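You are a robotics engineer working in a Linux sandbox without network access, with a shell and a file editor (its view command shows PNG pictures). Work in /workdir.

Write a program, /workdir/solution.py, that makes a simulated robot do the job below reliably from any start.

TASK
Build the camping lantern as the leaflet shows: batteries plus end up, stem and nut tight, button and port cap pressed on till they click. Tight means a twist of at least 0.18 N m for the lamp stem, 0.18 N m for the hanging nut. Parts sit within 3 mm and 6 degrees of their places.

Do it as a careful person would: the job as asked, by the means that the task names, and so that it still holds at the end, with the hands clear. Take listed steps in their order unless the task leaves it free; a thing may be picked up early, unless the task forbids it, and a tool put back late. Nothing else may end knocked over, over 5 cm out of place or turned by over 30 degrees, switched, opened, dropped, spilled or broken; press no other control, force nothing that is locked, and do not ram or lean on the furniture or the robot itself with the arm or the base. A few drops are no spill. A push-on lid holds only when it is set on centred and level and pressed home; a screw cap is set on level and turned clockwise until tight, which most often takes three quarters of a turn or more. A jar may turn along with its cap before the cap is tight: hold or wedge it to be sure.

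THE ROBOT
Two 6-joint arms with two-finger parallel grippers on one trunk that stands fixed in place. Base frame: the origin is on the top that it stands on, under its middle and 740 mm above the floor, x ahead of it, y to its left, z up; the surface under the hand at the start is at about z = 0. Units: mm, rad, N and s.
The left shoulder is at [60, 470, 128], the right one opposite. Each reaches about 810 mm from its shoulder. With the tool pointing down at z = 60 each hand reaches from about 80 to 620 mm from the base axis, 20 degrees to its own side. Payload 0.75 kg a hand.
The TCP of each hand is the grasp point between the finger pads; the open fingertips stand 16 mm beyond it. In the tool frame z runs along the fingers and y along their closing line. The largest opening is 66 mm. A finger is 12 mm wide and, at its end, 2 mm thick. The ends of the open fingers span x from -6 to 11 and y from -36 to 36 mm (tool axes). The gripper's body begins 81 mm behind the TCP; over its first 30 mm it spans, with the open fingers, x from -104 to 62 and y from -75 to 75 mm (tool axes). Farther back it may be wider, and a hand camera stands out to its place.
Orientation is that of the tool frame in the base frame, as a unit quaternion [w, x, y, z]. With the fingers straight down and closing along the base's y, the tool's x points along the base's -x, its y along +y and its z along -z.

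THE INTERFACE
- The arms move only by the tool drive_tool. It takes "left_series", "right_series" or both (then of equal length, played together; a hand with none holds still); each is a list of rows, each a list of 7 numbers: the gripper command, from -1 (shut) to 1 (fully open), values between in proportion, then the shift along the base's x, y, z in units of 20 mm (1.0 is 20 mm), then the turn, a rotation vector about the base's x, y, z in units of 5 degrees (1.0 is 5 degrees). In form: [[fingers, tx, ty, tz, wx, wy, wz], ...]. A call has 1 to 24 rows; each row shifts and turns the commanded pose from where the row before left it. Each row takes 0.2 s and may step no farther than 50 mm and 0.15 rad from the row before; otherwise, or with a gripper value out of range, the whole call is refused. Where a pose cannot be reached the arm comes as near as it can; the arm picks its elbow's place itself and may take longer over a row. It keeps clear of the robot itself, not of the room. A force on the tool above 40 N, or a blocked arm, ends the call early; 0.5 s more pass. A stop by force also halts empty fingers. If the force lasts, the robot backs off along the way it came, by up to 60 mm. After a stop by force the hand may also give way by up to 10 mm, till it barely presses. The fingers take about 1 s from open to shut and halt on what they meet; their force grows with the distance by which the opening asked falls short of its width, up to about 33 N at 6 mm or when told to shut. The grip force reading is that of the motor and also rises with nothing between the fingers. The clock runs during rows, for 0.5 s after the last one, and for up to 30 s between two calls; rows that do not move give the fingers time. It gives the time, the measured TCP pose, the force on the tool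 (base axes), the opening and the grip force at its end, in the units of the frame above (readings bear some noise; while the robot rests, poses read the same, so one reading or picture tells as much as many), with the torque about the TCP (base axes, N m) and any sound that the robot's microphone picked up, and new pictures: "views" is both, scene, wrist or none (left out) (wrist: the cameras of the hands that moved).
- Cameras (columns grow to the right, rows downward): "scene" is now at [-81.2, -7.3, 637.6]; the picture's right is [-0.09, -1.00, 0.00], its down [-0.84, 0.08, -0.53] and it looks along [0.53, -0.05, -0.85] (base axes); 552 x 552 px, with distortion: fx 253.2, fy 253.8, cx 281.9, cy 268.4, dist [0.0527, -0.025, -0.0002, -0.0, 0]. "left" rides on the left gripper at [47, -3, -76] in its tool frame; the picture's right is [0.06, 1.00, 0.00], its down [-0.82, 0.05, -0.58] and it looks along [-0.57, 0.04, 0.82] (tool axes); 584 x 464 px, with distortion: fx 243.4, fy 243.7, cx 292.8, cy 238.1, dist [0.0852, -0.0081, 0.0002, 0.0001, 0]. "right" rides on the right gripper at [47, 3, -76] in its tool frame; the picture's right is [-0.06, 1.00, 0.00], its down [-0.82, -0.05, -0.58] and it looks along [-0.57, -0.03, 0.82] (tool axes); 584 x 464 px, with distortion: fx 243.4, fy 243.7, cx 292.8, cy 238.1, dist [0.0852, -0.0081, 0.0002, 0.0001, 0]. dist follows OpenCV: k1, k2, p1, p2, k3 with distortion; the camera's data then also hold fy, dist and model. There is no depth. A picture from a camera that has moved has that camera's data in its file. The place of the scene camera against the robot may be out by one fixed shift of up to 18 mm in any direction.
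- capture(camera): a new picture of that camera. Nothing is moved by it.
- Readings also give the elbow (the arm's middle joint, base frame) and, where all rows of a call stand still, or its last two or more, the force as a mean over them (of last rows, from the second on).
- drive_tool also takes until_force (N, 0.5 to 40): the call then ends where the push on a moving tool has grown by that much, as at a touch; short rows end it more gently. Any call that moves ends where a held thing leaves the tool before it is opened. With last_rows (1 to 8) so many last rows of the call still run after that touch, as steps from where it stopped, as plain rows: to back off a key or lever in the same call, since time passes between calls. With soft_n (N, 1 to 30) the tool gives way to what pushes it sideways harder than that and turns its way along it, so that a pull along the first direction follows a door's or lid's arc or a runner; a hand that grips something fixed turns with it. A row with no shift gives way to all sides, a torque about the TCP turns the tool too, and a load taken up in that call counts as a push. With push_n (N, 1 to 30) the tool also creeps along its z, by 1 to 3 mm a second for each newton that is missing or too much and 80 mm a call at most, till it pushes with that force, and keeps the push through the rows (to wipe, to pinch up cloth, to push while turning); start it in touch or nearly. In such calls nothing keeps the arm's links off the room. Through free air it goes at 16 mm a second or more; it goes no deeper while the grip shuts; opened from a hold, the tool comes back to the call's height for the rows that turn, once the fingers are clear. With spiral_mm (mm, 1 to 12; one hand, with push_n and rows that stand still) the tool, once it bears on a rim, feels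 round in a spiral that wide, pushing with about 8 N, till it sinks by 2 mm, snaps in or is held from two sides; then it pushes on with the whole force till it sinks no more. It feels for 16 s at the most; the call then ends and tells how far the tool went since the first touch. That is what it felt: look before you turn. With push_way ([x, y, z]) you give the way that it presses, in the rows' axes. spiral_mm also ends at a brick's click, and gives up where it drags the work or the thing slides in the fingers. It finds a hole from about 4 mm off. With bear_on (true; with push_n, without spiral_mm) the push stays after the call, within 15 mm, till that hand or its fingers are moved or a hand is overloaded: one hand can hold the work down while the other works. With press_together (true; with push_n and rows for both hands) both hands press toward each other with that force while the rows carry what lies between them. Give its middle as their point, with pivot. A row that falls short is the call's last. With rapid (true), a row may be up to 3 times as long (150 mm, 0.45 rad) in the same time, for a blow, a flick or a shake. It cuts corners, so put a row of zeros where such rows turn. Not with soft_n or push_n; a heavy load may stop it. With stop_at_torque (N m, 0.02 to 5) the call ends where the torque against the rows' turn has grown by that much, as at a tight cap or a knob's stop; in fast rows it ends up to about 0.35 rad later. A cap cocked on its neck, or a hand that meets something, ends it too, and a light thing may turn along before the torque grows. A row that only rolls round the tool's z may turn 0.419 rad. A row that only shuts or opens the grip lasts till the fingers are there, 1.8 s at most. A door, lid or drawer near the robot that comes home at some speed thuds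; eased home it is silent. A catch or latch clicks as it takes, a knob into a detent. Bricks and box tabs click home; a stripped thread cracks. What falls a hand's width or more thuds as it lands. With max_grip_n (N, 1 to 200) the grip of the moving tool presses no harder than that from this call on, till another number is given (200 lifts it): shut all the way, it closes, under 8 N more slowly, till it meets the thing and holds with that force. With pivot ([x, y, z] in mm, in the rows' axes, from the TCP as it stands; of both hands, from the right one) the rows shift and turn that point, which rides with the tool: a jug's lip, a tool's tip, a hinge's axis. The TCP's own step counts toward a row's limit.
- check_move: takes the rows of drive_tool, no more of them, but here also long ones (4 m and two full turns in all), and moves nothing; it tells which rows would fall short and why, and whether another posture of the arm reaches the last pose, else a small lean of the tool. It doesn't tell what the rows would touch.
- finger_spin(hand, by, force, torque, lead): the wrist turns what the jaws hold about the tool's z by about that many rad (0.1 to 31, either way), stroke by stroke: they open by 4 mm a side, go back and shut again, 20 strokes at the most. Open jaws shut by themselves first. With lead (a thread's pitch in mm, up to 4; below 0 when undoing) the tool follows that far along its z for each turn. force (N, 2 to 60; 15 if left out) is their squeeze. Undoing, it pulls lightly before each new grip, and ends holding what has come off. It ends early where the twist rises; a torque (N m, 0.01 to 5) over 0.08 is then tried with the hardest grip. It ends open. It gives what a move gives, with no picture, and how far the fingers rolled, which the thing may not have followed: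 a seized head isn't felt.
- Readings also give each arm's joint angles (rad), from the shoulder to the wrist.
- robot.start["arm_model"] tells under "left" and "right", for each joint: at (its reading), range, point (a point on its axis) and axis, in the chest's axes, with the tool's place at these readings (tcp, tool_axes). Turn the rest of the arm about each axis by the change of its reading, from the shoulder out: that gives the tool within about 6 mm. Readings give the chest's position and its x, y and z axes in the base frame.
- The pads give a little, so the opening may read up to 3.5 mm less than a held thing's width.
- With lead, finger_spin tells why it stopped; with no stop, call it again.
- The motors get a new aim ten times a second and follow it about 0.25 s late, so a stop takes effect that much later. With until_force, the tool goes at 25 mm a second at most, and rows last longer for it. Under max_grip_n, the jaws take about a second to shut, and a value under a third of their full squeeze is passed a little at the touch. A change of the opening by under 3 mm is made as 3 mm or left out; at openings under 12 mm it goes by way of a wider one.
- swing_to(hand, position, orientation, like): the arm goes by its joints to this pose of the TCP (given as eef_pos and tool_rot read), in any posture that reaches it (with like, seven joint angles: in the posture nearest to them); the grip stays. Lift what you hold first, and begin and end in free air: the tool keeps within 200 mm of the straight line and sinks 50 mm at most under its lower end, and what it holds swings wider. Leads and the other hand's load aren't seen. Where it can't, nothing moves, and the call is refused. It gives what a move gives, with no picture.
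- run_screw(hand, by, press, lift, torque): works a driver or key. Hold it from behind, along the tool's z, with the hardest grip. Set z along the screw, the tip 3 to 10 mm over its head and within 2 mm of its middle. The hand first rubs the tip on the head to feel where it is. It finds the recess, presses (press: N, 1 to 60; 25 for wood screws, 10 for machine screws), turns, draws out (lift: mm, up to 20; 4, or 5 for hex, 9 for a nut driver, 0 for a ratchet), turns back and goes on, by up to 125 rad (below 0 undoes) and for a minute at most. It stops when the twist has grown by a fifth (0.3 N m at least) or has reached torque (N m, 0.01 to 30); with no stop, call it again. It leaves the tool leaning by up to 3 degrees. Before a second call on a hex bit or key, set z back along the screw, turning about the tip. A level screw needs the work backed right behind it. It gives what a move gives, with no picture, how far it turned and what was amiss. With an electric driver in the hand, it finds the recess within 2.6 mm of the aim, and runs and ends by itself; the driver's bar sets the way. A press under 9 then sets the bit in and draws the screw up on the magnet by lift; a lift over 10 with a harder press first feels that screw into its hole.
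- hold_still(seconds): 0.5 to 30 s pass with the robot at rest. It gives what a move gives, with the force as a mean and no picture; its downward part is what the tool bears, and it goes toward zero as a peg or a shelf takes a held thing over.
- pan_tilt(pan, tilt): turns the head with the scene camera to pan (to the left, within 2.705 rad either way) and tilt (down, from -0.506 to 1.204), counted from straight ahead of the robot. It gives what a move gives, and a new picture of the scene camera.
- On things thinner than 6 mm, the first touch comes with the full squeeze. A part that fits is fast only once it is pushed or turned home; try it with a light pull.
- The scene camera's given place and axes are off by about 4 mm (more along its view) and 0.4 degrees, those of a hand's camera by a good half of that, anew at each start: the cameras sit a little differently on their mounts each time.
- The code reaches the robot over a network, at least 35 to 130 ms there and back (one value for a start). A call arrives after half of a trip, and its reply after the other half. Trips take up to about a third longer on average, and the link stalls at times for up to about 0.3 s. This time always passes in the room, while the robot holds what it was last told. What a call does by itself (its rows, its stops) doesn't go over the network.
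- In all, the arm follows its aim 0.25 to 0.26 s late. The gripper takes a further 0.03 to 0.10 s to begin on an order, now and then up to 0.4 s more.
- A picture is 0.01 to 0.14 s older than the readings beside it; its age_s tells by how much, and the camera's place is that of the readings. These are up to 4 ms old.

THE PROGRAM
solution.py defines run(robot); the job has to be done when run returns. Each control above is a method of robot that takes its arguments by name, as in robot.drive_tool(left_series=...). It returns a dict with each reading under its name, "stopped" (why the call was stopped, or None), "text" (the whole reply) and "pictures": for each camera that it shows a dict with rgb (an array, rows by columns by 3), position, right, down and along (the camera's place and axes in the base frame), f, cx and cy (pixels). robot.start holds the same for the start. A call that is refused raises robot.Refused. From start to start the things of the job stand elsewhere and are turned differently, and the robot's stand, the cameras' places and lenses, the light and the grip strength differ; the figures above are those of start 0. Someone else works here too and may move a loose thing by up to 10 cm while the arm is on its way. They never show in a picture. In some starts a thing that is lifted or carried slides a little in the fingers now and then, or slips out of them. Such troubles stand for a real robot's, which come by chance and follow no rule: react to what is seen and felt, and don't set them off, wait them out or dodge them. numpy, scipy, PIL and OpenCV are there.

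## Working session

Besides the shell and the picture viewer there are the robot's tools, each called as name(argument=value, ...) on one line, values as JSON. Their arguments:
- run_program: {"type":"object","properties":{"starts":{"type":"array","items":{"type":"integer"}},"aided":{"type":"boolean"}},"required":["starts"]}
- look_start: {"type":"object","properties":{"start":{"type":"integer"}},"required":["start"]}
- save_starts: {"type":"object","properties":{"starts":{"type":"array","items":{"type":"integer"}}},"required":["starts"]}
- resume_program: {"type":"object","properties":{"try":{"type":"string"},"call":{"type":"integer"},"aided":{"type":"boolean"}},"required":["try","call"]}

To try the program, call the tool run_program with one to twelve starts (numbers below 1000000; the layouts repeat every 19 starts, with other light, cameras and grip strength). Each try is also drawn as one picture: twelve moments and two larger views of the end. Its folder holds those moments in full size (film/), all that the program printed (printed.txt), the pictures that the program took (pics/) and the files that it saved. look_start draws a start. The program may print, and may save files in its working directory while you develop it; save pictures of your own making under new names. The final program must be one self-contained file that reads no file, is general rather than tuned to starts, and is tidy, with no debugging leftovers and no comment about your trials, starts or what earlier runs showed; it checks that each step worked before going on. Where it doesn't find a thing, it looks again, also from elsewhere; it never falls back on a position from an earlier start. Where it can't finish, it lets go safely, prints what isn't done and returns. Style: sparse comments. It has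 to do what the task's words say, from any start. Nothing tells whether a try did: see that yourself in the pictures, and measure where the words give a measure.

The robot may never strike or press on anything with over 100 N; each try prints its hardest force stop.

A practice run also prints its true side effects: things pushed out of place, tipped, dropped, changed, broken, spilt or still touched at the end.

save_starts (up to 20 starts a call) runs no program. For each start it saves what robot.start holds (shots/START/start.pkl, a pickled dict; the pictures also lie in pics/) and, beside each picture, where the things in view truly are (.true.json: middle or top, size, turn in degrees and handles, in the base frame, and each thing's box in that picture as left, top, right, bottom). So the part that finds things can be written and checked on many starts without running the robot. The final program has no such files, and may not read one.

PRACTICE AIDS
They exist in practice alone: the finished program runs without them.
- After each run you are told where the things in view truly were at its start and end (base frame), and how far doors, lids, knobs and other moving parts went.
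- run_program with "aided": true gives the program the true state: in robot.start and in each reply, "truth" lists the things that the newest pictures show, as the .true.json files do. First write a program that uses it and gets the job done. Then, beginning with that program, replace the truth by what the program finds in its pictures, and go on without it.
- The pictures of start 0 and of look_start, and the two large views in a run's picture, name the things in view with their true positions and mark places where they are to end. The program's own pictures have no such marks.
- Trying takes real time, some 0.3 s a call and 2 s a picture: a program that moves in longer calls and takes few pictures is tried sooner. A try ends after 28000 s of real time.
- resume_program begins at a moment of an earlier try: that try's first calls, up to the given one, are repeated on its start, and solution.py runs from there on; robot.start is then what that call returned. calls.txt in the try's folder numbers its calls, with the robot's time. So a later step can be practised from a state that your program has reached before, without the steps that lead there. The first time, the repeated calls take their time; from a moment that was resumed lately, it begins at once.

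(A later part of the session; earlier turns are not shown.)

run_program(starts=[19,24,32,27,31,22,36,28,100,101,102,103], aided=true)

```text
start 19: the program ran to its end; ended at 1776 s after 1005 calls; force stops 0; side effects: lamp globe is still touched; picture: runs/038_start19/film.png
truly, at the start (base frame, mm): lantern base middle [345.0, -82.0, 50.0], turned -79.0 degrees; large battery middle [230.0, 55.0, 25.0], turned -58.0 degrees; guard rod middle [188.0, 276.0, 88.0], turned -85.0 degrees; large battery middle [482.0, -76.0, 25.0], turned 81.0 degrees; guard rod middle [230.0, 280.0, 88.0], turned -85.0 degrees; large battery middle [442.0, 200.0, 25.0], turned 167.0 degrees; guard rod middle [273.0, 283.0, 88.0], turned -85.0 degrees; large battery middle [331.0, 96.0, 25.0], turned -145.0 degrees; guard rod middle [316.0, 287.0, 88.0], turned -85.0 degrees; battery cover middle [446.0, 74.0, 23.0], turned -88.0 degrees; diffuser tube middle [142.0, 130.0, 37.0], turned -80.0 degrees; globe seal middle [345.0, -464.0, 4.0], turned 83.0 degrees; lantern globe middle [455.0, -290.0, 50.0], turned -91.0 degrees; reflector disc middle [309.0, -289.0, 12.0], turned -91.0 degrees; lantern hood middle [575.0, -440.0, 20.0], turned 113.0 degrees; lamp stem middle [372.0, 292.0, 76.0], turned -85.0 degrees
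truly, at the end (base frame, mm): lantern base middle [233.0, -39.0, 50.0], turned -77.0 degrees; guard rod middle [187.0, 276.0, 88.0], turned -85.0 degrees; guard rod middle [230.0, 280.0, 88.0], turned -85.0 degrees; guard rod middle [273.0, 284.0, 88.0], turned -85.0 degrees; guard rod middle [316.0, 287.0, 88.0], turned -85.0 degrees; battery cover middle [252.0, -34.0, 65.0], turned -119.0 degrees; diffuser tube middle [253.0, -35.0, 125.0], turned -87.0 degrees; globe seal middle [252.0, -34.0, 75.0], turned 153.0 degrees; lantern globe middle [258.0, -19.0, 297.0], turned -52.0 degrees; reflector disc middle [309.0, -289.0, 12.0], turned -91.0 degrees; lantern hood middle [575.0, -440.0, 20.0], turned 113.0 degrees; lamp stem middle [252.0, -35.0, 156.0], turned -17.0 degrees; hanging nut middle [383.0, -205.0, 17.0], turned 97.0 degrees; dimmer button middle [166.0, -36.0, 51.0], turned -97.0 degrees; port cap middle [174.0, -73.0, 50.0], turned 35.0 degrees; rod holder middle [282.0, 284.0, 18.0], turned -85.0 degrees
48 move base [246. -38.   0.]
  51 drive_tool truth: [{'name': 'lantern base', 'centre': [231.0, -40.0, 50.0], 'size': [128.0, 168.0, 100.0], 'yaw': -78.0, 'tilt': 0, 'foot_top_z': [0.0, 100.0]}, {'name': 'large battery', 'centre': [230.0, 55.0, 25.0], 
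51 pick r button 57 0 TROUBLE the right arm fell short
711 install globe TROUBLE the globe does not go home
755 install globe TROUBLE the globe does not go home
815 install globe TROUBLE the globe does not go home
883 install globe TROUBLE the globe does not go home
943 install globe TROUBLE the globe does not go home
1005 install globe TROUBLE the globe does not go home
FAILED 1005 Trouble('the globe does not go home') [('insist', 1687), ('install', 1665), ('put_on', 1544), ('insert', 1506)]
MARK 1005

start 24: the program ran to its end; ended at 1541 s after 825 calls; force stops 0; side effects: lamp globe is still touched; picture: runs/038_start24/film.png
truly, at the start (base frame, mm): lantern base middle [386.0, 32.0, 50.0], turned -93.0 degrees; large battery middle [523.0, 226.0, 25.0], turned 53.0 degrees; guard rod middle [419.0, 409.0, 88.0], turned -106.0 degrees; large battery middle [375.0, 475.0, 25.0], turned -31.0 degrees; guard rod middle [460.0, 397.0, 88.0], turned -106.0 degrees; large battery middle [485.0, -87.0, 25.0], turned -37.0 degrees; guard rod middle [501.0, 384.0, 88.0], turned -106.0 degrees; large battery middle [136.0, 250.0, 25.0], turned 24.0 degrees; guard rod middle [543.0, 372.0, 88.0], turned -106.0 degrees; battery cover middle [417.0, 191.0, 23.0], turned 36.0 degrees; diffuser tube middle [223.0, 172.0, 37.0], turned -166.0 degrees; globe seal middle [294.0, -195.0, 4.0], turned -34.0 degrees; lantern globe middle [534.0, -234.0, 50.0], turned -19.0 degrees; reflector disc middle [414.0, -180.0, 12.0], turned -1.0 degrees; lantern hood middle [447.0, -384.0, 20.0], turned 85.0 degrees; lamp stem middle [596.0, 357.0, 76.0], turned -106.0 degrees
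truly, at the end (base frame, mm): lantern base middle [244.0, 19.0, 50.0], turned -64.0 degrees; guard rod middle [419.0, 409.0, 88.0], turned -106.0 degrees; guard rod middle [460.0, 397.0, 88.0], turned -106.0 degrees; guard rod middle [501.0, 384.0, 88.0], turned -106.0 degrees; guard rod middle [541.0, 370.0, 88.0], turned -107.0 degrees; battery cover middle [262.0, 29.0, 65.0], turned 16.0 degrees; diffuser tube middle [263.0, 28.0, 125.0], turned -172.0 degrees; globe seal middle [261.0, 29.0, 77.0], turned 20.0 degrees; lantern globe middle [210.0, 0.0, 184.0], turned -20.0 degrees; reflector disc middle [414.0, -180.0, 12.0], turned -1.0 degrees; lantern hood middle [447.0, -384.0, 20.0], turned 85.0 degrees; lamp stem middle [262.0, 28.0, 156.0], turned -116.0 degrees; hanging nut middle [258.0, -359.0, 17.0], turned -90.0 degrees; dimmer button middle [178.0, 7.0, 51.0], turned 42.0 degrees; port cap middle [194.0, -27.0, 50.0], turned -67.0 degrees; rod holder middle [510.0, 382.0, 18.0], turned -106.0 degrees
56 move button [ 229. -141.    0.]
78 move base [246.  29.  -0.]
730 install globe TROUBLE the globe does not go home
769 install globe TROUBLE the base is not where it was
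810 install globe TROUBLE the right hand is far off its line
810 park r TROUBLE no free way for the right arm
812 park r TROUBLE no free way for the right arm
815 install globe TROUBLE no free way for the right arm
815 park r TROUBLE no free way for the right arm
817 park r TROUBLE no free way for the right arm
820 install globe TROUBLE no free way for the right arm
820 park r TROUBLE no free way for the right arm
822 park r TROUBLE no free way for the right arm
825 install globe TROUBLE no free way for the right arm
FAILED 825 Trouble('no free way for the right arm') [('install', 1665), ('put_on', 1544), ('insert', 1487), ('travel', 1033)]
MARK 825

start 32: the program ran to its end; ended at 515 s after 256 calls; force stops 0; side effects: none; picture: runs/038_start32/film.png
truly, at the start (base frame, mm): lantern base middle [411.0, 9.0, 50.0], turned -175.0 degrees; large battery middle [199.0, 99.0, 25.0], turned 117.0 degrees; guard rod middle [275.0, 296.0, 88.0], turned -86.0 degrees; large battery middle [291.0, 440.0, 25.0], turned 150.0 degrees; guard rod middle [318.0, 299.0, 88.0], turned -86.0 degrees; large battery middle [240.0, 230.0, 25.0], turned 170.0 degrees; guard rod middle [361.0, 302.0, 88.0], turned -86.0 degrees; large battery middle [294.0, 205.0, 25.0], turned -165.0 degrees; guard rod middle [404.0, 305.0, 88.0], turned -86.0 degrees; battery cover middle [432.0, 189.0, 23.0], turned 150.0 degrees; diffuser tube middle [121.0, 299.0, 37.0], turned -3.0 degrees; globe seal middle [288.0, -82.0, 4.0], turned -26.0 degrees; lantern globe middle [496.0, -427.0, 50.0], turned 178.0 degrees; reflector disc middle [400.0, -212.0, 12.0], turned -97.0 degrees; lantern hood middle [277.0, -385.0, 20.0], turned 100.0 degrees; lamp stem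 middle [460.0, 309.0, 76.0], turned -86.0 degrees
truly, at the end (base frame, mm): lantern base middle [264.0, -29.0, 50.0], turned 108.0 degrees; large battery middle [199.0, 99.0, 25.0], turned 117.0 degrees; guard rod middle [275.0, 296.0, 88.0], turned -86.0 degrees; large battery middle [291.0, 440.0, 25.0], turned 150.0 degrees; guard rod middle [318.0, 299.0, 88.0], turned -86.0 degrees; large battery middle [240.0, 230.0, 25.0], turned 170.0 degrees; guard rod middle [361.0, 302.0, 88.0], turned -86.0 degrees; large battery middle [294.0, 205.0, 25.0], turned -165.0 degrees; guard rod middle [404.0, 305.0, 88.0], turned -86.0 degrees; battery cover middle [432.0, 189.0, 23.0], turned 150.0 degrees; diffuser tube middle [121.0, 299.0, 37.0], turned -3.0 degrees; globe seal middle [230.0, -236.0, 4.0], turned -38.0 degrees; lantern globe middle [496.0, -427.0, 50.0], turned 178.0 degrees; reflector disc middle [400.0, -212.0, 12.0], turned -97.0 degrees; lantern hood middle [277.0, -385.0, 20.0], turned 100.0 degrees; lamp stem middle [460.0, 309.0, 76.0], turned -86.0 degrees
27 pick r seal 50 0 TROUBLE the seal is not where it was
63 move seal [ 230. -239.   -0.]
88 move base [246. -38.   0.]
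156 install button TROUBLE the button did not click
182 install button TROUBLE the button did not click
251 install cap TROUBLE the cap fell off
252 move cap  TROUBLE no way to move the cap
253 move cap  TROUBLE no way to move the cap
254 move cap  TROUBLE no way to move the cap
255 move cap  TROUBLE no way to move the cap
256 move cap  TROUBLE no way to move the cap
FAILED 256 Trouble('no way to move the cap') [('install', 1665), ('put_on', 1542), ('fetch', 1513), ('move', 1331)]
MARK 256

start 27: the program ran to its end; ended at 260 s after 112 calls; force stops 0; side effects: none; picture: runs/038_start27/film.png
truly, at the start (base frame, mm): lantern base middle [218.0, -64.0, 50.0], turned 30.0 degrees; large battery middle [335.0, 142.0, 25.0], turned 40.0 degrees; guard rod middle [215.0, 266.0, 88.0], turned -89.0 degrees; large battery middle [421.0, -12.0, 25.0], turned 60.0 degrees; guard rod middle [258.0, 267.0, 88.0], turned -89.0 degrees; large battery middle [171.0, 132.0, 25.0], turned -79.0 degrees; guard rod middle [301.0, 268.0, 88.0], turned -89.0 degrees; large battery middle [494.0, 284.0, 25.0], turned 106.0 degrees; guard rod middle [344.0, 268.0, 88.0], turned -89.0 degrees; battery cover middle [274.0, 403.0, 23.0], turned 42.0 degrees; diffuser tube middle [397.0, 94.0, 37.0], turned -145.0 degrees; globe seal middle [195.0, -286.0, 4.0], turned -55.0 degrees; lantern globe middle [538.0, -253.0, 50.0], turned -83.0 degrees; reflector disc middle [321.0, -296.0, 12.0], turned 87.0 degrees; lantern hood middle [473.0, -426.0, 20.0], turned 5.0 degrees; lamp stem middle [400.0, 269.0, 76.0], turned -89.0 degrees
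truly, at the end (base frame, mm): lantern base middle [218.0, -64.0, 50.0], turned 30.0 degrees; large battery middle [335.0, 142.0, 25.0], turned 40.0 degrees; guard rod middle [215.0, 266.0, 88.0], turned -89.0 degrees; large battery middle [421.0, -12.0, 25.0], turned 60.0 degrees; guard rod middle [258.0, 267.0, 88.0], turned -89.0 degrees; large battery middle [171.0, 132.0, 25.0], turned -79.0 degrees; guard rod middle [301.0, 268.0, 88.0], turned -89.0 degrees; large battery middle [494.0, 284.0, 25.0], turned 106.0 degrees; guard rod middle [344.0, 268.0, 88.0], turned -89.0 degrees; battery cover middle [274.0, 403.0, 23.0], turned 42.0 degrees; diffuser tube middle [397.0, 94.0, 37.0], turned -145.0 degrees; globe seal middle [195.0, -286.0, 4.0], turned -55.0 degrees; lantern globe middle [538.0, -253.0, 50.0], turned -83.0 degrees; reflector disc middle [321.0, -296.0, 12.0], turned 87.0 degrees; lantern hood middle [473.0, -426.0, 20.0], turned 5.0 degrees; lamp stem middle [400.0, 269.0, 76.0], turned -89.0 degrees
  87 drive_tool truth: [{'name': 'lantern base', 'centre': [218.0, -64.0, 50.0], 'size': [128.0, 168.0, 100.0], 'yaw': 30.0, 'tilt': 0, 'foot_top_z': [0.0, 100.0]}, {'name': 'large battery', 'centre': [335.0, 142.0, 25.0], 
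87 pick r cap 149 -20 TROUBLE the right arm fell short
  92 drive_tool truth: [{'name': 'lantern base', 'centre': [218.0, -64.0, 50.0], 'size': [128.0, 168.0, 100.0], 'yaw': 30.0, 'tilt': 0, 'foot_top_z': [0.0, 100.0]}, {'name': 'large battery', 'centre': [335.0, 142.0, 25.0], 
92 pick r cap 149 -20 TROUBLE the right arm fell short
  97 drive_tool truth: [{'name': 'lantern base', 'centre': [218.0, -64.0, 50.0], 'size': [128.0, 168.0, 100.0], 'yaw': 30.0, 'tilt': 0, 'foot_top_z': [0.0, 100.0]}, {'name': 'large battery', 'centre': [335.0, 142.0, 25.0], 
97 pick r cap 104 -10 TROUBLE the right arm fell short
  102 drive_tool truth: [{'name': 'lantern base', 'centre': [218.0, -64.0, 50.0], 'size': [128.0, 168.0, 100.0], 'yaw': 30.0, 'tilt': 0, 'foot_top_z': [0.0, 100.0]}, {'name': 'large battery', 'centre': [335.0, 142.0, 25.0], 
102 pick r cap 89 -20 TROUBLE the right arm fell short
  107 drive_tool truth: [{'name': 'lantern base', 'centre': [218.0, -64.0, 50.0], 'size': [128.0, 168.0, 100.0], 'yaw': 30.0, 'tilt': 0, 'foot_top_z': [0.0, 100.0]}, {'name': 'large battery', 'centre': [335.0, 142.0, 25.0], 
107 pick r cap 119 -10 TROUBLE the right arm fell short
  112 drive_tool truth: [{'name': 'lantern base', 'centre': [218.0, -64.0, 50.0], 'size': [128.0, 168.0, 100.0], 'yaw': 30.0, 'tilt': 0, 'foot_top_z': [0.0, 100.0]}, {'name': 'large battery', 'centre': [335.0, 142.0, 25.0], 
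112 pick r cap 134 -20 TROUBLE the right arm fell short
FAILED 112 Trouble('the right arm fell short') [('fetch', 1515), ('pick', 1238), ('travel', 1034), ('drive', 892)]
MARK 112

start 31: the program ran to its end; ended at 1476 s after 823 calls; force stops 0; side effects: lamp globe is still touched; picture: runs/038_start31/film.png
truly, at the start (base frame, mm): lantern base middle [304.0, 72.0, 50.0], turned -94.0 degrees; large battery middle [300.0, 296.0, 25.0], turned 168.0 degrees; guard rod middle [262.0, 421.0, 88.0], turned -94.0 degrees; large battery middle [362.0, 504.0, 25.0], turned 140.0 degrees; guard rod middle [305.0, 418.0, 88.0], turned -94.0 degrees; large battery middle [213.0, 551.0, 25.0], turned 15.0 degrees; guard rod middle [348.0, 415.0, 88.0], turned -94.0 degrees; large battery middle [142.0, 216.0, 25.0], turned -42.0 degrees; guard rod middle [391.0, 412.0, 88.0], turned -94.0 degrees; battery cover middle [417.0, 246.0, 23.0], turned -95.0 degrees; diffuser tube middle [425.0, 339.0, 37.0], turned 37.0 degrees; globe seal middle [104.0, -50.0, 4.0], turned 115.0 degrees; lantern globe middle [435.0, -148.0, 50.0], turned -84.0 degrees; reflector disc middle [300.0, -85.0, 12.0], turned -177.0 degrees; lantern hood middle [360.0, -291.0, 20.0], turned 105.0 degrees; lamp stem middle [447.0, 409.0, 76.0], turned -94.0 degrees
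truly, at the end (base frame, mm): lantern base middle [224.0, 41.0, 50.0], turned -99.0 degrees; guard rod middle [261.0, 421.0, 88.0], turned -94.0 degrees; guard rod middle [304.0, 418.0, 88.0], turned -94.0 degrees; guard rod middle [347.0, 416.0, 88.0], turned -94.0 degrees; guard rod middle [390.0, 413.0, 88.0], turned -94.0 degrees; battery cover middle [244.0, 38.0, 65.0], turned -113.0 degrees; diffuser tube middle [244.0, 38.0, 125.0], turned -7.0 degrees; globe seal middle [244.0, 38.0, 74.0], turned 82.0 degrees; lantern globe middle [188.0, 22.0, 182.0], turned -59.0 degrees; reflector disc middle [300.0, -85.0, 12.0], turned -177.0 degrees; lantern hood middle [360.0, -291.0, 20.0], turned 105.0 degrees; lamp stem middle [244.0, 38.0, 156.0], turned 156.0 degrees; hanging nut middle [107.0, -265.0, 17.0], turned -53.0 degrees; dimmer button middle [163.0, 69.0, 51.0], turned 98.0 degrees; port cap middle [157.0, 32.0, 50.0], turned 140.0 degrees; rod holder middle [356.0, 415.0, 18.0], turned -94.0 degrees
46 move base [239.  35.   0.]
638 pick r globe 36 30 TROUBLE the globe is not where it was
642 pick r globe 36 30 TROUBLE the globe is not where it was
697 install globe TROUBLE the globe does not go home
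735 install globe TROUBLE the globe does not go home
784 install globe TROUBLE the globe does not go home
823 install globe TROUBLE the right hand is far off its line
FAILED 823 Trouble('the right hand is far off its line') [('insert', 1491), ('enter', 1465), ('lower', 1462), ('feed', 935)]
MARK 823

start 22: the program ran to its end; ended at 1736 s after 1001 calls; force stops 1, the hardest at 40 N; side effects: lamp globe is still touched; picture: runs/038_start22/film.png
truly, at the start (base frame, mm): lantern base middle [371.0, -70.0, 50.0], turned -94.0 degrees; large battery middle [205.0, -56.0, 25.0], turned -61.0 degrees; guard rod middle [250.0, 272.0, 88.0], turned -93.0 degrees; large battery middle [197.0, 127.0, 25.0], turned -175.0 degrees; guard rod middle [293.0, 270.0, 88.0], turned -93.0 degrees; large battery middle [261.0, 25.0, 25.0], turned -173.0 degrees; guard rod middle [335.0, 268.0, 88.0], turned -93.0 degrees; large battery middle [505.0, -87.0, 25.0], turned 36.0 degrees; guard rod middle [378.0, 266.0, 88.0], turned -93.0 degrees; battery cover middle [387.0, 123.0, 23.0], turned -80.0 degrees; diffuser tube middle [486.0, 77.0, 37.0], turned -136.0 degrees; globe seal middle [222.0, -167.0, 4.0], turned -97.0 degrees; lantern globe middle [403.0, -266.0, 50.0], turned 154.0 degrees; reflector disc middle [192.0, -359.0, 12.0], turned 95.0 degrees; lantern hood middle [492.0, -513.0, 20.0], turned 85.0 degrees; lamp stem middle [434.0, 263.0, 76.0], turned -93.0 degrees
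truly, at the end (base frame, mm): lantern base middle [234.0, -31.0, 50.0], turned -106.0 degrees; guard rod middle [249.0, 272.0, 88.0], turned -93.0 degrees; guard rod middle [292.0, 270.0, 88.0], turned -93.0 degrees; guard rod middle [335.0, 268.0, 88.0], turned -93.0 degrees; guard rod middle [378.0, 266.0, 88.0], turned -93.0 degrees; battery cover middle [254.0, -37.0, 65.0], turned -121.0 degrees; diffuser tube middle [253.0, -37.0, 125.0], turned -167.0 degrees; globe seal middle [254.0, -36.0, 74.0], turned -4.0 degrees; lantern globe middle [257.0, -29.0, 297.0], turned -89.0 degrees; reflector disc middle [192.0, -359.0, 12.0], turned 95.0 degrees; lantern hood middle [492.0, -513.0, 20.0], turned 85.0 degrees; lamp stem middle [254.0, -36.0, 156.0], turned -23.0 degrees; hanging nut middle [123.0, -117.0, 17.0], turned -27.0 degrees; dimmer button middle [177.0, 4.0, 51.0], turned -93.0 degrees; port cap middle [167.0, -32.0, 50.0], turned 166.0 degrees; rod holder middle [344.0, 268.0, 18.0], turned -93.0 degrees
57 move battery [ 130. -181.    0.]
92 move battery [270. 139.   0.]
117 move base [251. -34.   0.]
179 install button TROUBLE the button did not click
206 install button TROUBLE the button did not click
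  209 drive_tool heard: thud truth: [{'name': 'lantern base', 'centre': [232.0, -30.0, 50.0], 'size': [128.0, 168.0, 100.0], 'yaw': -108.0, 'tilt': 0, 'foot_top_z': [0.0, 100.0]}, {'name': 'large battery', 'centre': [127.0, -183.0, 25.0
  224 drive_tool truth: [{'name': 'lantern base', 'centre': [232.0, -30.0, 50.0], 'size': [128.0, 168.0, 100.0], 'yaw': -108.0, 'tilt': 0, 'foot_top_z': [0.0, 100.0]}, {'name': 'large battery', 'centre': [127.0, -183.0, 25.0
224 park r TROUBLE the right arm fell short
229 install button TROUBLE the button fell off
556 pick l cover -48 10 TROUBLE the cover slipped in the fingers
850 pick r globe 29 20 TROUBLE the globe is not where it was
854 pick r globe 30 30 TROUBLE the globe is not where it was
858 pick r globe 45 20 TROUBLE the globe is not where it was
913 install globe TROUBLE the globe does not go home
963 install globe TROUBLE the globe does not go home
1001 install globe TROUBLE the globe does not go home
FAILED 1001 Trouble('the globe does not go home') [('insist', 1687), ('install', 1665), ('put_on', 1544), ('insert', 1506)]
MARK 1001

start 36: the program ran to its end; ended at 1923 s after 1046 calls; force stops 0; side effects: lamp globe is still touched; picture: runs/038_start36/film.png
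truly, at the start (base frame, mm): lantern base middle [336.0, -120.0, 50.0], turned -90.0 degrees; large battery middle [151.0, 327.0, 25.0], turned -13.0 degrees; guard rod middle [263.0, 248.0, 88.0], turned -92.0 degrees; large battery middle [198.0, 193.0, 25.0], turned 158.0 degrees; guard rod middle [306.0, 246.0, 88.0], turned -92.0 degrees; large battery middle [446.0, 154.0, 25.0], turned -144.0 degrees; guard rod middle [349.0, 245.0, 88.0], turned -92.0 degrees; large battery middle [404.0, 13.0, 25.0], turned 141.0 degrees; guard rod middle [392.0, 243.0, 88.0], turned -92.0 degrees; battery cover middle [305.0, 122.0, 23.0], turned -79.0 degrees; diffuser tube middle [157.0, -36.0, 37.0], turned 56.0 degrees; globe seal middle [170.0, -345.0, 4.0], turned 177.0 degrees; lantern globe middle [407.0, -332.0, 50.0], turned -115.0 degrees; reflector disc middle [273.0, -425.0, 12.0], turned -91.0 degrees; lantern hood middle [581.0, -409.0, 20.0], turned 174.0 degrees; lamp stem middle [448.0, 241.0, 76.0], turned -92.0 degrees
truly, at the end (base frame, mm): lantern base middle [238.0, -48.0, 50.0], turned -70.0 degrees; guard rod middle [261.0, 248.0, 88.0], turned -92.0 degrees; guard rod middle [304.0, 247.0, 88.0], turned -92.0 degrees; guard rod middle [347.0, 245.0, 88.0], turned -92.0 degrees; guard rod middle [390.0, 244.0, 88.0], turned -92.0 degrees; battery cover middle [257.0, -41.0, 65.0], turned -91.0 degrees; diffuser tube middle [256.0, -42.0, 125.0], turned 33.0 degrees; globe seal middle [257.0, -41.0, 75.0], turned 22.0 degrees; lantern globe middle [261.0, -32.0, 294.0], turned -80.0 degrees; reflector disc middle [273.0, -425.0, 12.0], turned -91.0 degrees; lantern hood middle [581.0, -409.0, 20.0], turned 174.0 degrees; lamp stem middle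 [257.0, -41.0, 156.0], turned -25.0 degrees; hanging nut middle [152.0, -185.0, 17.0], turned -102.0 degrees; dimmer button middle [171.0, -54.0, 51.0], turned -52.0 degrees; port cap middle [184.0, -89.0, 50.0], turned -46.0 degrees; rod holder middle [356.0, 245.0, 18.0], turned -92.0 degrees
53 move diffuser [130. 103.   0.]
84 move nut [ 130. -181.   16.]
105 move base [252. -41.   0.]
120 install button TROUBLE the base is not where it was
516 brace l  TROUBLE no free way for the left arm
  603 drive_tool truth: [{'name': 'lantern base', 'centre': [236.0, -49.0, 50.0], 'size': [128.0, 168.0, 100.0], 'yaw': -71.0, 'tilt': 0, 'foot_top_z': [0.0, 100.0]}, {'name': 'guard rod', 'centre': [261.0, 248.0, 88.0], 'si
603 pick r seal -9 50 TROUBLE the right arm fell short
  610 drive_tool truth: [{'name': 'lantern base', 'centre': [236.0, -49.0, 50.0], 'size': [128.0, 168.0, 100.0], 'yaw': -71.0, 'tilt': 0, 'foot_top_z': [0.0, 100.0]}, {'name': 'guard rod', 'centre': [261.0, 248.0, 88.0], 'si
610 pick r seal -9 50 TROUBLE the right arm fell short
786 install globe TROUBLE the globe does not go home
845 install globe TROUBLE the globe does not go home
887 install globe TROUBLE the globe does not go home
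933 install globe TROUBLE the globe does not go home
1001 install globe TROUBLE the globe does not go home
1046 install globe TROUBLE the globe does not go home
FAILED 1046 Trouble('the globe does not go home') [('insist', 1687), ('install', 1665), ('put_on', 1544), ('insert', 1506)]
MARK 1046

start 28: the program ran to its end; ended at 1601 s after 904 calls; force stops 0; side effects: lamp globe is still touched; picture: runs/038_start28/film.png
truly, at the start (base frame, mm): lantern base middle [295.0, 1.0, 50.0], turned -82.0 degrees; large battery middle [148.0, 82.0, 25.0], turned -116.0 degrees; guard rod middle [240.0, 296.0, 88.0], turned -108.0 degrees; large battery middle [445.0, 133.0, 25.0], turned 20.0 degrees; guard rod middle [281.0, 283.0, 88.0], turned -108.0 degrees; large battery middle [308.0, 124.0, 25.0], turned 137.0 degrees; guard rod middle [322.0, 269.0, 88.0], turned -108.0 degrees; large battery middle [397.0, 515.0, 25.0], turned -88.0 degrees; guard rod middle [363.0, 256.0, 88.0], turned -108.0 degrees; battery cover middle [47.0, 226.0, 23.0], turned -80.0 degrees; diffuser tube middle [176.0, 177.0, 37.0], turned -111.0 degrees; globe seal middle [221.0, -366.0, 4.0], turned -97.0 degrees; lantern globe middle [118.0, -166.0, 50.0], turned 135.0 degrees; reflector disc middle [256.0, -229.0, 12.0], turned -174.0 degrees; lantern hood middle [532.0, -238.0, 20.0], turned -143.0 degrees; lamp stem middle [416.0, 238.0, 76.0], turned -108.0 degrees
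truly, at the end (base frame, mm): lantern base middle [231.0, 27.0, 50.0], turned -54.0 degrees; guard rod middle [240.0, 296.0, 88.0], turned -108.0 degrees; guard rod middle [281.0, 283.0, 88.0], turned -108.0 degrees; guard rod middle [322.0, 269.0, 88.0], turned -108.0 degrees; guard rod middle [363.0, 256.0, 88.0], turned -108.0 degrees; battery cover middle [247.0, 40.0, 65.0], turned -53.0 degrees; diffuser tube middle [247.0, 38.0, 125.0], turned -99.0 degrees; globe seal middle [247.0, 40.0, 74.0], turned -54.0 degrees; lantern globe middle [250.0, 45.0, 295.0], turned 172.0 degrees; reflector disc middle [256.0, -229.0, 12.0], turned -174.0 degrees; lantern hood middle [532.0, -238.0, 20.0], turned -143.0 degrees; lamp stem middle [247.0, 39.0, 156.0], turned -129.0 degrees; hanging nut middle [452.0, -21.0, 17.0], turned 179.0 degrees; dimmer button middle [168.0, 3.0, 51.0], turned 68.0 degrees; port cap middle [191.0, -27.0, 50.0], turned -176.0 degrees; rod holder middle [331.0, 267.0, 18.0], turned -108.0 degrees
52 move base [247.  36.   0.]
106 pick r cap 51 0 TROUBLE the cap is not where it was
464 brace r  TROUBLE no free way for the right arm
675 pick l globe -84 30 TROUBLE the globe is not where it was
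681 pick l globe -99 40 TROUBLE the globe is not where it was
687 pick l globe -99 40 TROUBLE the globe is not where it was
759 install globe TROUBLE the globe does not go home
831 install globe TROUBLE the globe does not go home
904 install globe TROUBLE the globe does not go home
FAILED 904 Trouble('the globe does not go home') [('insist', 1687), ('install', 1665), ('put_on', 1544), ('insert', 1506)]
MARK 904

start 100: the program ran to its end; ended at 814 s after 453 calls; force stops 1, the hardest at 40 N; side effects: none; picture: runs/038_start100/film.png
truly, at the start (base frame, mm): lantern base middle [386.0, 32.0, 50.0], turned -93.0 degrees; large battery middle [523.0, 226.0, 25.0], turned 53.0 degrees; guard rod middle [419.0, 409.0, 88.0], turned -106.0 degrees; large battery middle [375.0, 475.0, 25.0], turned -31.0 degrees; guard rod middle [460.0, 397.0, 88.0], turned -106.0 degrees; large battery middle [485.0, -87.0, 25.0], turned -37.0 degrees; guard rod middle [501.0, 384.0, 88.0], turned -106.0 degrees; large battery middle [136.0, 250.0, 25.0], turned 24.0 degrees; guard rod middle [543.0, 372.0, 88.0], turned -106.0 degrees; battery cover middle [417.0, 191.0, 23.0], turned 36.0 degrees; diffuser tube middle [223.0, 172.0, 37.0], turned -166.0 degrees; globe seal middle [294.0, -195.0, 4.0], turned -34.0 degrees; lantern globe middle [534.0, -234.0, 50.0], turned -19.0 degrees; reflector disc middle [414.0, -180.0, 12.0], turned -1.0 degrees; lantern hood middle [447.0, -384.0, 20.0], turned 85.0 degrees; lamp stem middle [596.0, 357.0, 76.0], turned -106.0 degrees
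truly, at the end (base frame, mm): lantern base middle [386.0, 32.0, 50.0], turned -93.0 degrees; large battery middle [531.0, 278.0, 13.0], turned -7.0 degrees; guard rod middle [417.0, 407.0, 88.0], turned -107.0 degrees; large battery middle [371.0, 527.0, 13.0], turned 6.0 degrees; guard rod middle [460.0, 397.0, 88.0], turned -96.0 degrees; large battery middle [529.0, -192.0, 13.0], turned -67.0 degrees; guard rod middle [499.0, 383.0, 88.0], turned -106.0 degrees; large battery middle [21.0, 211.0, 13.0], turned 109.0 degrees; guard rod middle [634.0, 404.0, 8.0], turned 98.0 degrees; battery cover middle [417.0, 189.0, 23.0], turned 37.0 degrees; diffuser tube middle [220.0, 176.0, 37.0], turned -171.0 degrees; globe seal middle [294.0, -195.0, 4.0], turned -34.0 degrees; lantern globe middle [192.0, -119.0, 50.0], turned -19.0 degrees; reflector disc middle [409.0, -180.0, 12.0], turned 7.0 degrees; lantern hood middle [414.0, -395.0, 20.0], turned 80.0 degrees; lamp stem middle [596.0, 357.0, 76.0], turned -106.0 degrees
button 0 24 42 45 47;   68 drive_tool heard: thud truth: [{'name': 'lantern base', 'centre': [386.0, 32.0, 50.0], 'size': [128.0, 168.0, 100.0], 'yaw': -93.0, 'tilt': 0, 'foot_top_z': [0.0, 100.0]}, {'name': 'large battery', 'centre': [523.0, 226.0, 25.0], 
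cap 1 50 73 76 78; battery 0 81 99 101 103;   121 drive_tool heard: thud truth: [{'name': 'lantern base', 'centre': [386.0, 32.0, 50.0], 'size': [128.0, 168.0, 100.0], 'yaw': -93.0, 'tilt': 0, 'foot_top_z': [0.0, 100.0]}, {'name': 'large battery', 'centre': [523.0, 226.0, 25.0], 
battery 1 105 126 129 131; battery 0 134 153 156 158; battery 1 161 180 183 185; cover 0 188 209 211 213; 237 pick l stem 11 10 TROUBLE the left arm stopped in row 4 (left hand): the force on the tool passed its limit at 40 N (the readings are from after the stop); the commanded pose is now the measured one
stem the left arm stopped in row 4 (left hand): the force on the tool passed its limit at 40 N (the readings are from after the stop); the commanded pose is now the measured one
  256 drive_tool heard: thud truth: [{'name': 'lantern base', 'centre': [386.0, 32.0, 50.0], 'size': [128.0, 168.0, 100.0], 'yaw': -93.0, 'tilt': 0, 'foot_top_z': [0.0, 100.0]}, {'name': 'large battery', 'centre': [531.0, 278.0, 13.0], 
diffuser 1 240 260 263 265; 300 move globe [ 190. -120.    0.]
globe the globe was hard to get at
rod 1 302 321 324 326; rod 0 329 347 349 351; rod 1 353 372 374 376; rod 0 378 395 397 399; reflector 1 401 420 422 424; hood 0 426 443 445 447; 453 pick r nut 90 -20 TROUBLE the nut is not where it was
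nut the nut is not where it was
MARK 453

start 101: the program ran to its end; ended at 887 s after 469 calls; force stops 0; side effects: none; picture: runs/038_start101/film.png
truly, at the start (base frame, mm): lantern base middle [376.0, -88.0, 50.0], turned 114.0 degrees; large battery middle [130.0, 182.0, 25.0], turned -93.0 degrees; guard rod middle [302.0, 244.0, 88.0], turned -94.0 degrees; large battery middle [276.0, 90.0, 25.0], turned 28.0 degrees; guard rod middle [345.0, 241.0, 88.0], turned -94.0 degrees; large battery middle [202.0, 263.0, 25.0], turned -37.0 degrees; guard rod middle [388.0, 238.0, 88.0], turned -94.0 degrees; large battery middle [465.0, 373.0, 25.0], turned 157.0 degrees; guard rod middle [431.0, 234.0, 88.0], turned -94.0 degrees; battery cover middle [436.0, 96.0, 23.0], turned -116.0 degrees; diffuser tube middle [273.0, 166.0, 37.0], turned 127.0 degrees; globe seal middle [291.0, -285.0, 4.0], turned -79.0 degrees; lantern globe middle [503.0, -266.0, 50.0], turned -102.0 degrees; reflector disc middle [228.0, -409.0, 12.0], turned 86.0 degrees; lantern hood middle [552.0, -445.0, 20.0], turned 58.0 degrees; lamp stem middle [487.0, 230.0, 76.0], turned -94.0 degrees
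truly, at the end (base frame, mm): lantern base middle [376.0, -88.0, 50.0], turned 114.0 degrees; large battery middle [5.0, 155.0, 13.0], turned -78.0 degrees; guard rod middle [301.0, 245.0, 88.0], turned -103.0 degrees; large battery middle [220.0, 83.0, 13.0], turned 98.0 degrees; guard rod middle [275.0, 206.0, 3.0], turned -155.0 degrees; large battery middle [178.0, 301.0, 13.0], turned 33.0 degrees; guard rod middle [349.0, 34.0, 3.0], turned -19.0 degrees; large battery middle [414.0, 350.0, 13.0], turned 115.0 degrees; guard rod middle [432.0, 237.0, 88.0], turned -98.0 degrees; battery cover middle [404.0, 159.0, 23.0], turned -114.0 degrees; diffuser tube middle [300.0, 95.0, 18.0], turned -138.0 degrees; lantern globe middle [451.0, -316.0, 44.0], turned -45.0 degrees; reflector disc middle [228.0, -410.0, 12.0], turned 91.0 degrees; lamp stem middle [486.0, 231.0, 76.0], turned -91.0 degrees; hanging nut middle [198.0, -181.0, 17.0], turned -151.0 degrees; dimmer button middle [300.0, 30.0, 9.0], turned -157.0 degrees
  38 drive_tool heard: thud truth: [{'name': 'lantern base', 'centre': [376.0, -88.0, 50.0], 'size': [128.0, 168.0, 100.0], 'yaw': 114.0, 'tilt': 0, 'foot_top_z': [0.0, 100.0]}, {'name': 'large battery', 'centre': [130.0, 182.0, 25.0],
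button 1 22 43 46 48; cap 0 51 68 70 72;   90 drive_tool heard: thud truth: [{'name': 'lantern base', 'centre': [376.0, -88.0, 50.0], 'size': [128.0, 168.0, 100.0], 'yaw': 114.0, 'tilt': 0, 'foot_top_z': [0.0, 100.0]}, {'name': 'large battery', 'centre': [130.0, 182.0, 25.0],
battery 1 74 94 97 99; battery 0 101 119 121 123;   141 drive_tool heard: thud truth: [{'name': 'lantern base', 'centre': [376.0, -88.0, 50.0], 'size': [128.0, 168.0, 100.0], 'yaw': 114.0, 'tilt': 0, 'foot_top_z': [0.0, 100.0]}, {'name': 'large battery', 'centre': [5.0, 155.0, 13.0], '
battery 1 125 146 149 151; battery 0 154 172 175 177;   195 drive_tool heard: thud truth: [{'name': 'lantern base', 'centre': [376.0, -88.0, 50.0], 'size': [128.0, 168.0, 100.0], 'yaw': 114.0, 'tilt': 0, 'foot_top_z': [0.0, 100.0]}, {'name': 'large battery', 'centre': [5.0, 155.0, 13.0], '
cover 1 180 199 202 204; stem 0 207 224 227 229; diffuser 0 232 255;   272 drive_tool heard: thud truth: [{'name': 'lantern base', 'centre': [376.0, -88.0, 50.0], 'size': [128.0, 168.0, 100.0], 'yaw': 114.0, 'tilt': 0, 'foot_top_z': [0.0, 100.0]}, {'name': 'large battery', 'centre': [5.0, 155.0, 13.0], '
globe 1 256 276 278 280; rod 0 282 299 301 303; 338 move rod [370. 120.   8.]
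rod the rod was hard to get at
374 move rod [310. 120.   8.]
rod the rod was hard to get at
rod 1 376 394 396 398; reflector 0 400 417 419 421;   436 drive_tool heard: thud truth: [{'name': 'lantern base', 'centre': [376.0, -88.0, 50.0], 'size': [128.0, 168.0, 100.0], 'yaw': 114.0, 'tilt': 0, 'foot_top_z': [0.0, 100.0]}, {'name': 'large battery', 'centre': [5.0, 155.0, 13.0], '
hood 1 423 440 442 444; nut 0 446 465 467 469; MARK 469

start 102: the program ran to its end; ended at 812 s after 444 calls; force stops 0; side effects: none; picture: runs/038_start102/film.png
truly, at the start (base frame, mm): lantern base middle [341.0, -94.0, 50.0], turned 79.0 degrees; large battery middle [382.0, 63.0, 25.0], turned -63.0 degrees; guard rod middle [287.0, 349.0, 88.0], turned -102.0 degrees; large battery middle [244.0, 242.0, 25.0], turned 97.0 degrees; guard rod middle [329.0, 341.0, 88.0], turned -102.0 degrees; large battery middle [230.0, 35.0, 25.0], turned -9.0 degrees; guard rod middle [371.0, 332.0, 88.0], turned -102.0 degrees; large battery middle [425.0, 231.0, 25.0], turned -60.0 degrees; guard rod middle [413.0, 323.0, 88.0], turned -102.0 degrees; battery cover middle [91.0, 148.0, 23.0], turned 70.0 degrees; diffuser tube middle [331.0, 442.0, 37.0], turned -175.0 degrees; globe seal middle [188.0, -94.0, 4.0], turned 137.0 degrees; lantern globe middle [537.0, -239.0, 50.0], turned 172.0 degrees; reflector disc middle [227.0, -499.0, 12.0], turned -155.0 degrees; lantern hood middle [566.0, -395.0, 20.0], turned 108.0 degrees; lamp stem middle [468.0, 312.0, 76.0], turned -102.0 degrees
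truly, at the end (base frame, mm): lantern base middle [341.0, -94.0, 50.0], turned 79.0 degrees; large battery middle [429.0, 27.0, 13.0], turned -127.0 degrees; guard rod middle [287.0, 349.0, 88.0], turned -101.0 degrees; large battery middle [266.0, 293.0, 13.0], turned 156.0 degrees; guard rod middle [184.0, 180.0, 80.0], turned -102.0 degrees; large battery middle [356.0, 276.0, 13.0], turned -91.0 degrees; guard rod middle [371.0, 335.0, 88.0], turned -103.0 degrees; large battery middle [460.0, 252.0, 13.0], turned -60.0 degrees; guard rod middle [411.0, 326.0, 88.0], turned -113.0 degrees; battery cover middle [103.0, 102.0, 23.0], turned 69.0 degrees; diffuser tube middle [358.0, 495.0, 18.0], turned 153.0 degrees; globe seal middle [188.0, -94.0, 4.0], turned 137.0 degrees; lantern globe middle [536.0, -239.0, 50.0], turned 171.0 degrees; reflector disc middle [223.0, -497.0, 12.0], turned -152.0 degrees; lantern hood middle [563.0, -396.0, 20.0], turned 117.0 degrees; lamp stem middle [469.0, 311.0, 76.0], turned -110.0 degrees
, 'centre': [341.0, -94.0, 50.0], 'size': [128.0, 168.0, 100.0], 'yaw': 79.0, 'tilt': 0, 'foot_top_z': [0.0, 100.0]}, {'name': 'large battery', 'centre': [382.0, 63.0, 25.0], '
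cap 1 44 61 63 65; battery 0 67 85 87 89;   104 drive_tool heard: thud truth: [{'name': 'lantern base', 'centre': [341.0, -94.0, 50.0], 'size': [128.0, 168.0, 100.0], 'yaw': 79.0, 'tilt': 0, 'foot_top_z': [0.0, 100.0]}, {'name': 'large battery', 'centre': [382.0, 63.0, 25.0], '
battery 1 91 108 110 112; battery 0 114 133 136 138;   159 drive_tool heard: thud truth: [{'name': 'lantern base', 'centre': [341.0, -94.0, 50.0], 'size': [128.0, 168.0, 100.0], 'yaw': 79.0, 'tilt': 0, 'foot_top_z': [0.0, 100.0]}, {'name': 'large battery', 'centre': [429.0, 27.0, 13.0], '
battery 1 141 164 167 169;   193 drive_tool truth: [{'name': 'lantern base', 'centre': [341.0, -94.0, 50.0], 'size': [128.0, 168.0, 100.0], 'yaw': 79.0, 'tilt': 0, 'foot_top_z': [0.0, 100.0]}, {'name': 'large battery', 'centre': [429.0, 27.0, 13.0], '
cover the right arm fell short
  213 drive_tool heard: thud truth: [{'name': 'lantern base', 'centre': [341.0, -94.0, 50.0], 'size': [128.0, 168.0, 100.0], 'yaw': 79.0, 'tilt': 0, 'foot_top_z': [0.0, 100.0]}, {'name': 'large battery', 'centre': [429.0, 27.0, 13.0], '
stem 1 196 217 219 221;   237 drive_tool heard: thud truth: [{'name': 'lantern base', 'centre': [341.0, -94.0, 50.0], 'size': [128.0, 168.0, 100.0], 'yaw': 79.0, 'tilt': 0, 'foot_top_z': [0.0, 100.0]}, {'name': 'large battery', 'centre': [429.0, 27.0, 13.0], '
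diffuser 1 223 241 243 245; globe 0 247 264 266 268; rod 1 270 288 290 292;   311 drive_tool truth: [{'name': 'lantern base', 'centre': [341.0, -94.0, 50.0], 'size': [128.0, 168.0, 100.0], 'yaw': 79.0, 'tilt': 0, 'foot_top_z': [0.0, 100.0]}, {'name': 'large battery', 'centre': [429.0, 27.0, 13.0], '
rod the left arm fell short
348 move rod [186. 179.   8.]
rod the rod was hard to get at
rod 0 350 367 369 371;   386 drive_tool heard: thud truth: [{'name': 'lantern base', 'centre': [341.0, -94.0, 50.0], 'size': [128.0, 168.0, 100.0], 'yaw': 79.0, 'tilt': 0, 'foot_top_z': [0.0, 100.0]}, {'name': 'large battery', 'centre': [429.0, 27.0, 13.0], '
reflector 1 373 390 392 394; hood 0 396 413 416 418;   435 drive_tool heard: thud truth: [{'name': 'lantern base', 'centre': [341.0, -94.0, 50.0], 'size': [128.0, 168.0, 100.0], 'yaw': 79.0, 'tilt': 0, 'foot_top_z': [0.0, 100.0]}, {'name': 'large battery', 'centre': [429.0, 27.0, 13.0], '
nut 1 421 440 442 444; MARK 444

start 103: the program ran to its end; ended at 787 s after 424 calls; force stops 0; side effects: none; picture: runs/038_start103/film.png
truly, at the start (base frame, mm): lantern base middle [218.0, -64.0, 50.0], turned 30.0 degrees; large battery middle [335.0, 142.0, 25.0], turned 40.0 degrees; guard rod middle [215.0, 266.0, 88.0], turned -89.0 degrees; large battery middle [421.0, -12.0, 25.0], turned 60.0 degrees; guard rod middle [258.0, 267.0, 88.0], turned -89.0 degrees; large battery middle [171.0, 132.0, 25.0], turned -79.0 degrees; guard rod middle [301.0, 268.0, 88.0], turned -89.0 degrees; large battery middle [494.0, 284.0, 25.0], turned 106.0 degrees; guard rod middle [344.0, 268.0, 88.0], turned -89.0 degrees; battery cover middle [274.0, 403.0, 23.0], turned 42.0 degrees; diffuser tube middle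 [397.0, 94.0, 37.0], turned -145.0 degrees; globe seal middle [195.0, -286.0, 4.0], turned -55.0 degrees; lantern globe middle [538.0, -253.0, 50.0], turned -83.0 degrees; reflector disc middle [321.0, -296.0, 12.0], turned 87.0 degrees; lantern hood middle [473.0, -426.0, 20.0], turned 5.0 degrees; lamp stem middle [400.0, 269.0, 76.0], turned -89.0 degrees
truly, at the end (base frame, mm): lantern base middle [218.0, -64.0, 50.0], turned 30.0 degrees; large battery middle [371.0, 187.0, 13.0], turned -40.0 degrees; guard rod middle [214.0, 267.0, 88.0], turned -81.0 degrees; large battery middle [317.0, -57.0, 13.0], turned 5.0 degrees; guard rod middle [257.0, 267.0, 88.0], turned -80.0 degrees; large battery middle [50.0, 164.0, 13.0], turned -105.0 degrees; guard rod middle [300.0, 267.0, 88.0], turned -93.0 degrees; large battery middle [452.0, 316.0, 13.0], turned -87.0 degrees; guard rod middle [341.0, 265.0, 88.0], turned -94.0 degrees; battery cover middle [271.0, 404.0, 23.0], turned 42.0 degrees; diffuser tube middle [414.0, 34.0, 18.0], turned -164.0 degrees; globe seal middle [195.0, -286.0, 4.0], turned -55.0 degrees; lantern globe middle [474.0, -310.0, 46.0], turned -34.0 degrees; reflector disc middle [325.0, -308.0, 12.0], turned 90.0 degrees; lantern hood middle [463.0, -436.0, 20.0], turned 5.0 degrees; lamp stem middle [398.0, 270.0, 76.0], turned -90.0 degrees
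  43 drive_tool heard: thud truth: [{'name': 'lantern base', 'centre': [218.0, -64.0, 50.0], 'size': [128.0, 168.0, 100.0], 'yaw': 30.0, 'tilt': 0, 'foot_top_z': [0.0, 100.0]}, {'name': 'large battery', 'centre': [335.0, 142.0, 25.0], 
button 1 29 48 51 53;   60 drive_tool truth: [{'name': 'lantern base', 'centre': [218.0, -64.0, 50.0], 'size': [128.0, 168.0, 100.0], 'yaw': 30.0, 'tilt': 0, 'foot_top_z': [0.0, 100.0]}, {'name': 'large battery', 'centre': [335.0, 142.0, 25.0], 
60 pick r cap 75 -20 TROUBLE the right arm fell short
cap the right arm fell short
battery 1 63 83 86 88; battery 0 91 108 110 112; battery 1 114 133 136 138; battery 0 141 158 160 162;   178 drive_tool heard: thud truth: [{'name': 'lantern base', 'centre': [218.0, -64.0, 50.0], 'size': [128.0, 168.0, 100.0], 'yaw': 30.0, 'tilt': 0, 'foot_top_z': [0.0, 100.0]}, {'name': 'large battery', 'centre': [371.0, 187.0, 13.0], 
cover 1 164 182 184 186; 199 pick l stem -135 20 TROUBLE the stem slipped in the fingers
stem the stem slipped in the fingers
diffuser 0 206 223 226 228;   246 drive_tool heard: thud truth: [{'name': 'lantern base', 'centre': [218.0, -64.0, 50.0], 'size': [128.0, 168.0, 100.0], 'yaw': 30.0, 'tilt': 0, 'foot_top_z': [0.0, 100.0]}, {'name': 'large battery', 'centre': [371.0, 187.0, 13.0], 
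globe 1 231 250 252 254; rod 0 257 274 276 278; rod 1 280 298 300 302; rod 0 304 322 324 326; rod 1 328 346 348 350; reflector 0 352 369 371 373;   391 drive_tool heard: thud truth: [{'name': 'lantern base', 'centre': [218.0, -64.0, 50.0], 'size': [128.0, 168.0, 100.0], 'yaw': 30.0, 'tilt': 0, 'foot_top_z': [0.0, 100.0]}, {'name': 'large battery', 'centre': [371.0, 187.0, 13.0], 
hood 1 375 395 397 399; nut 0 401 419 422 424; MARK 424
```

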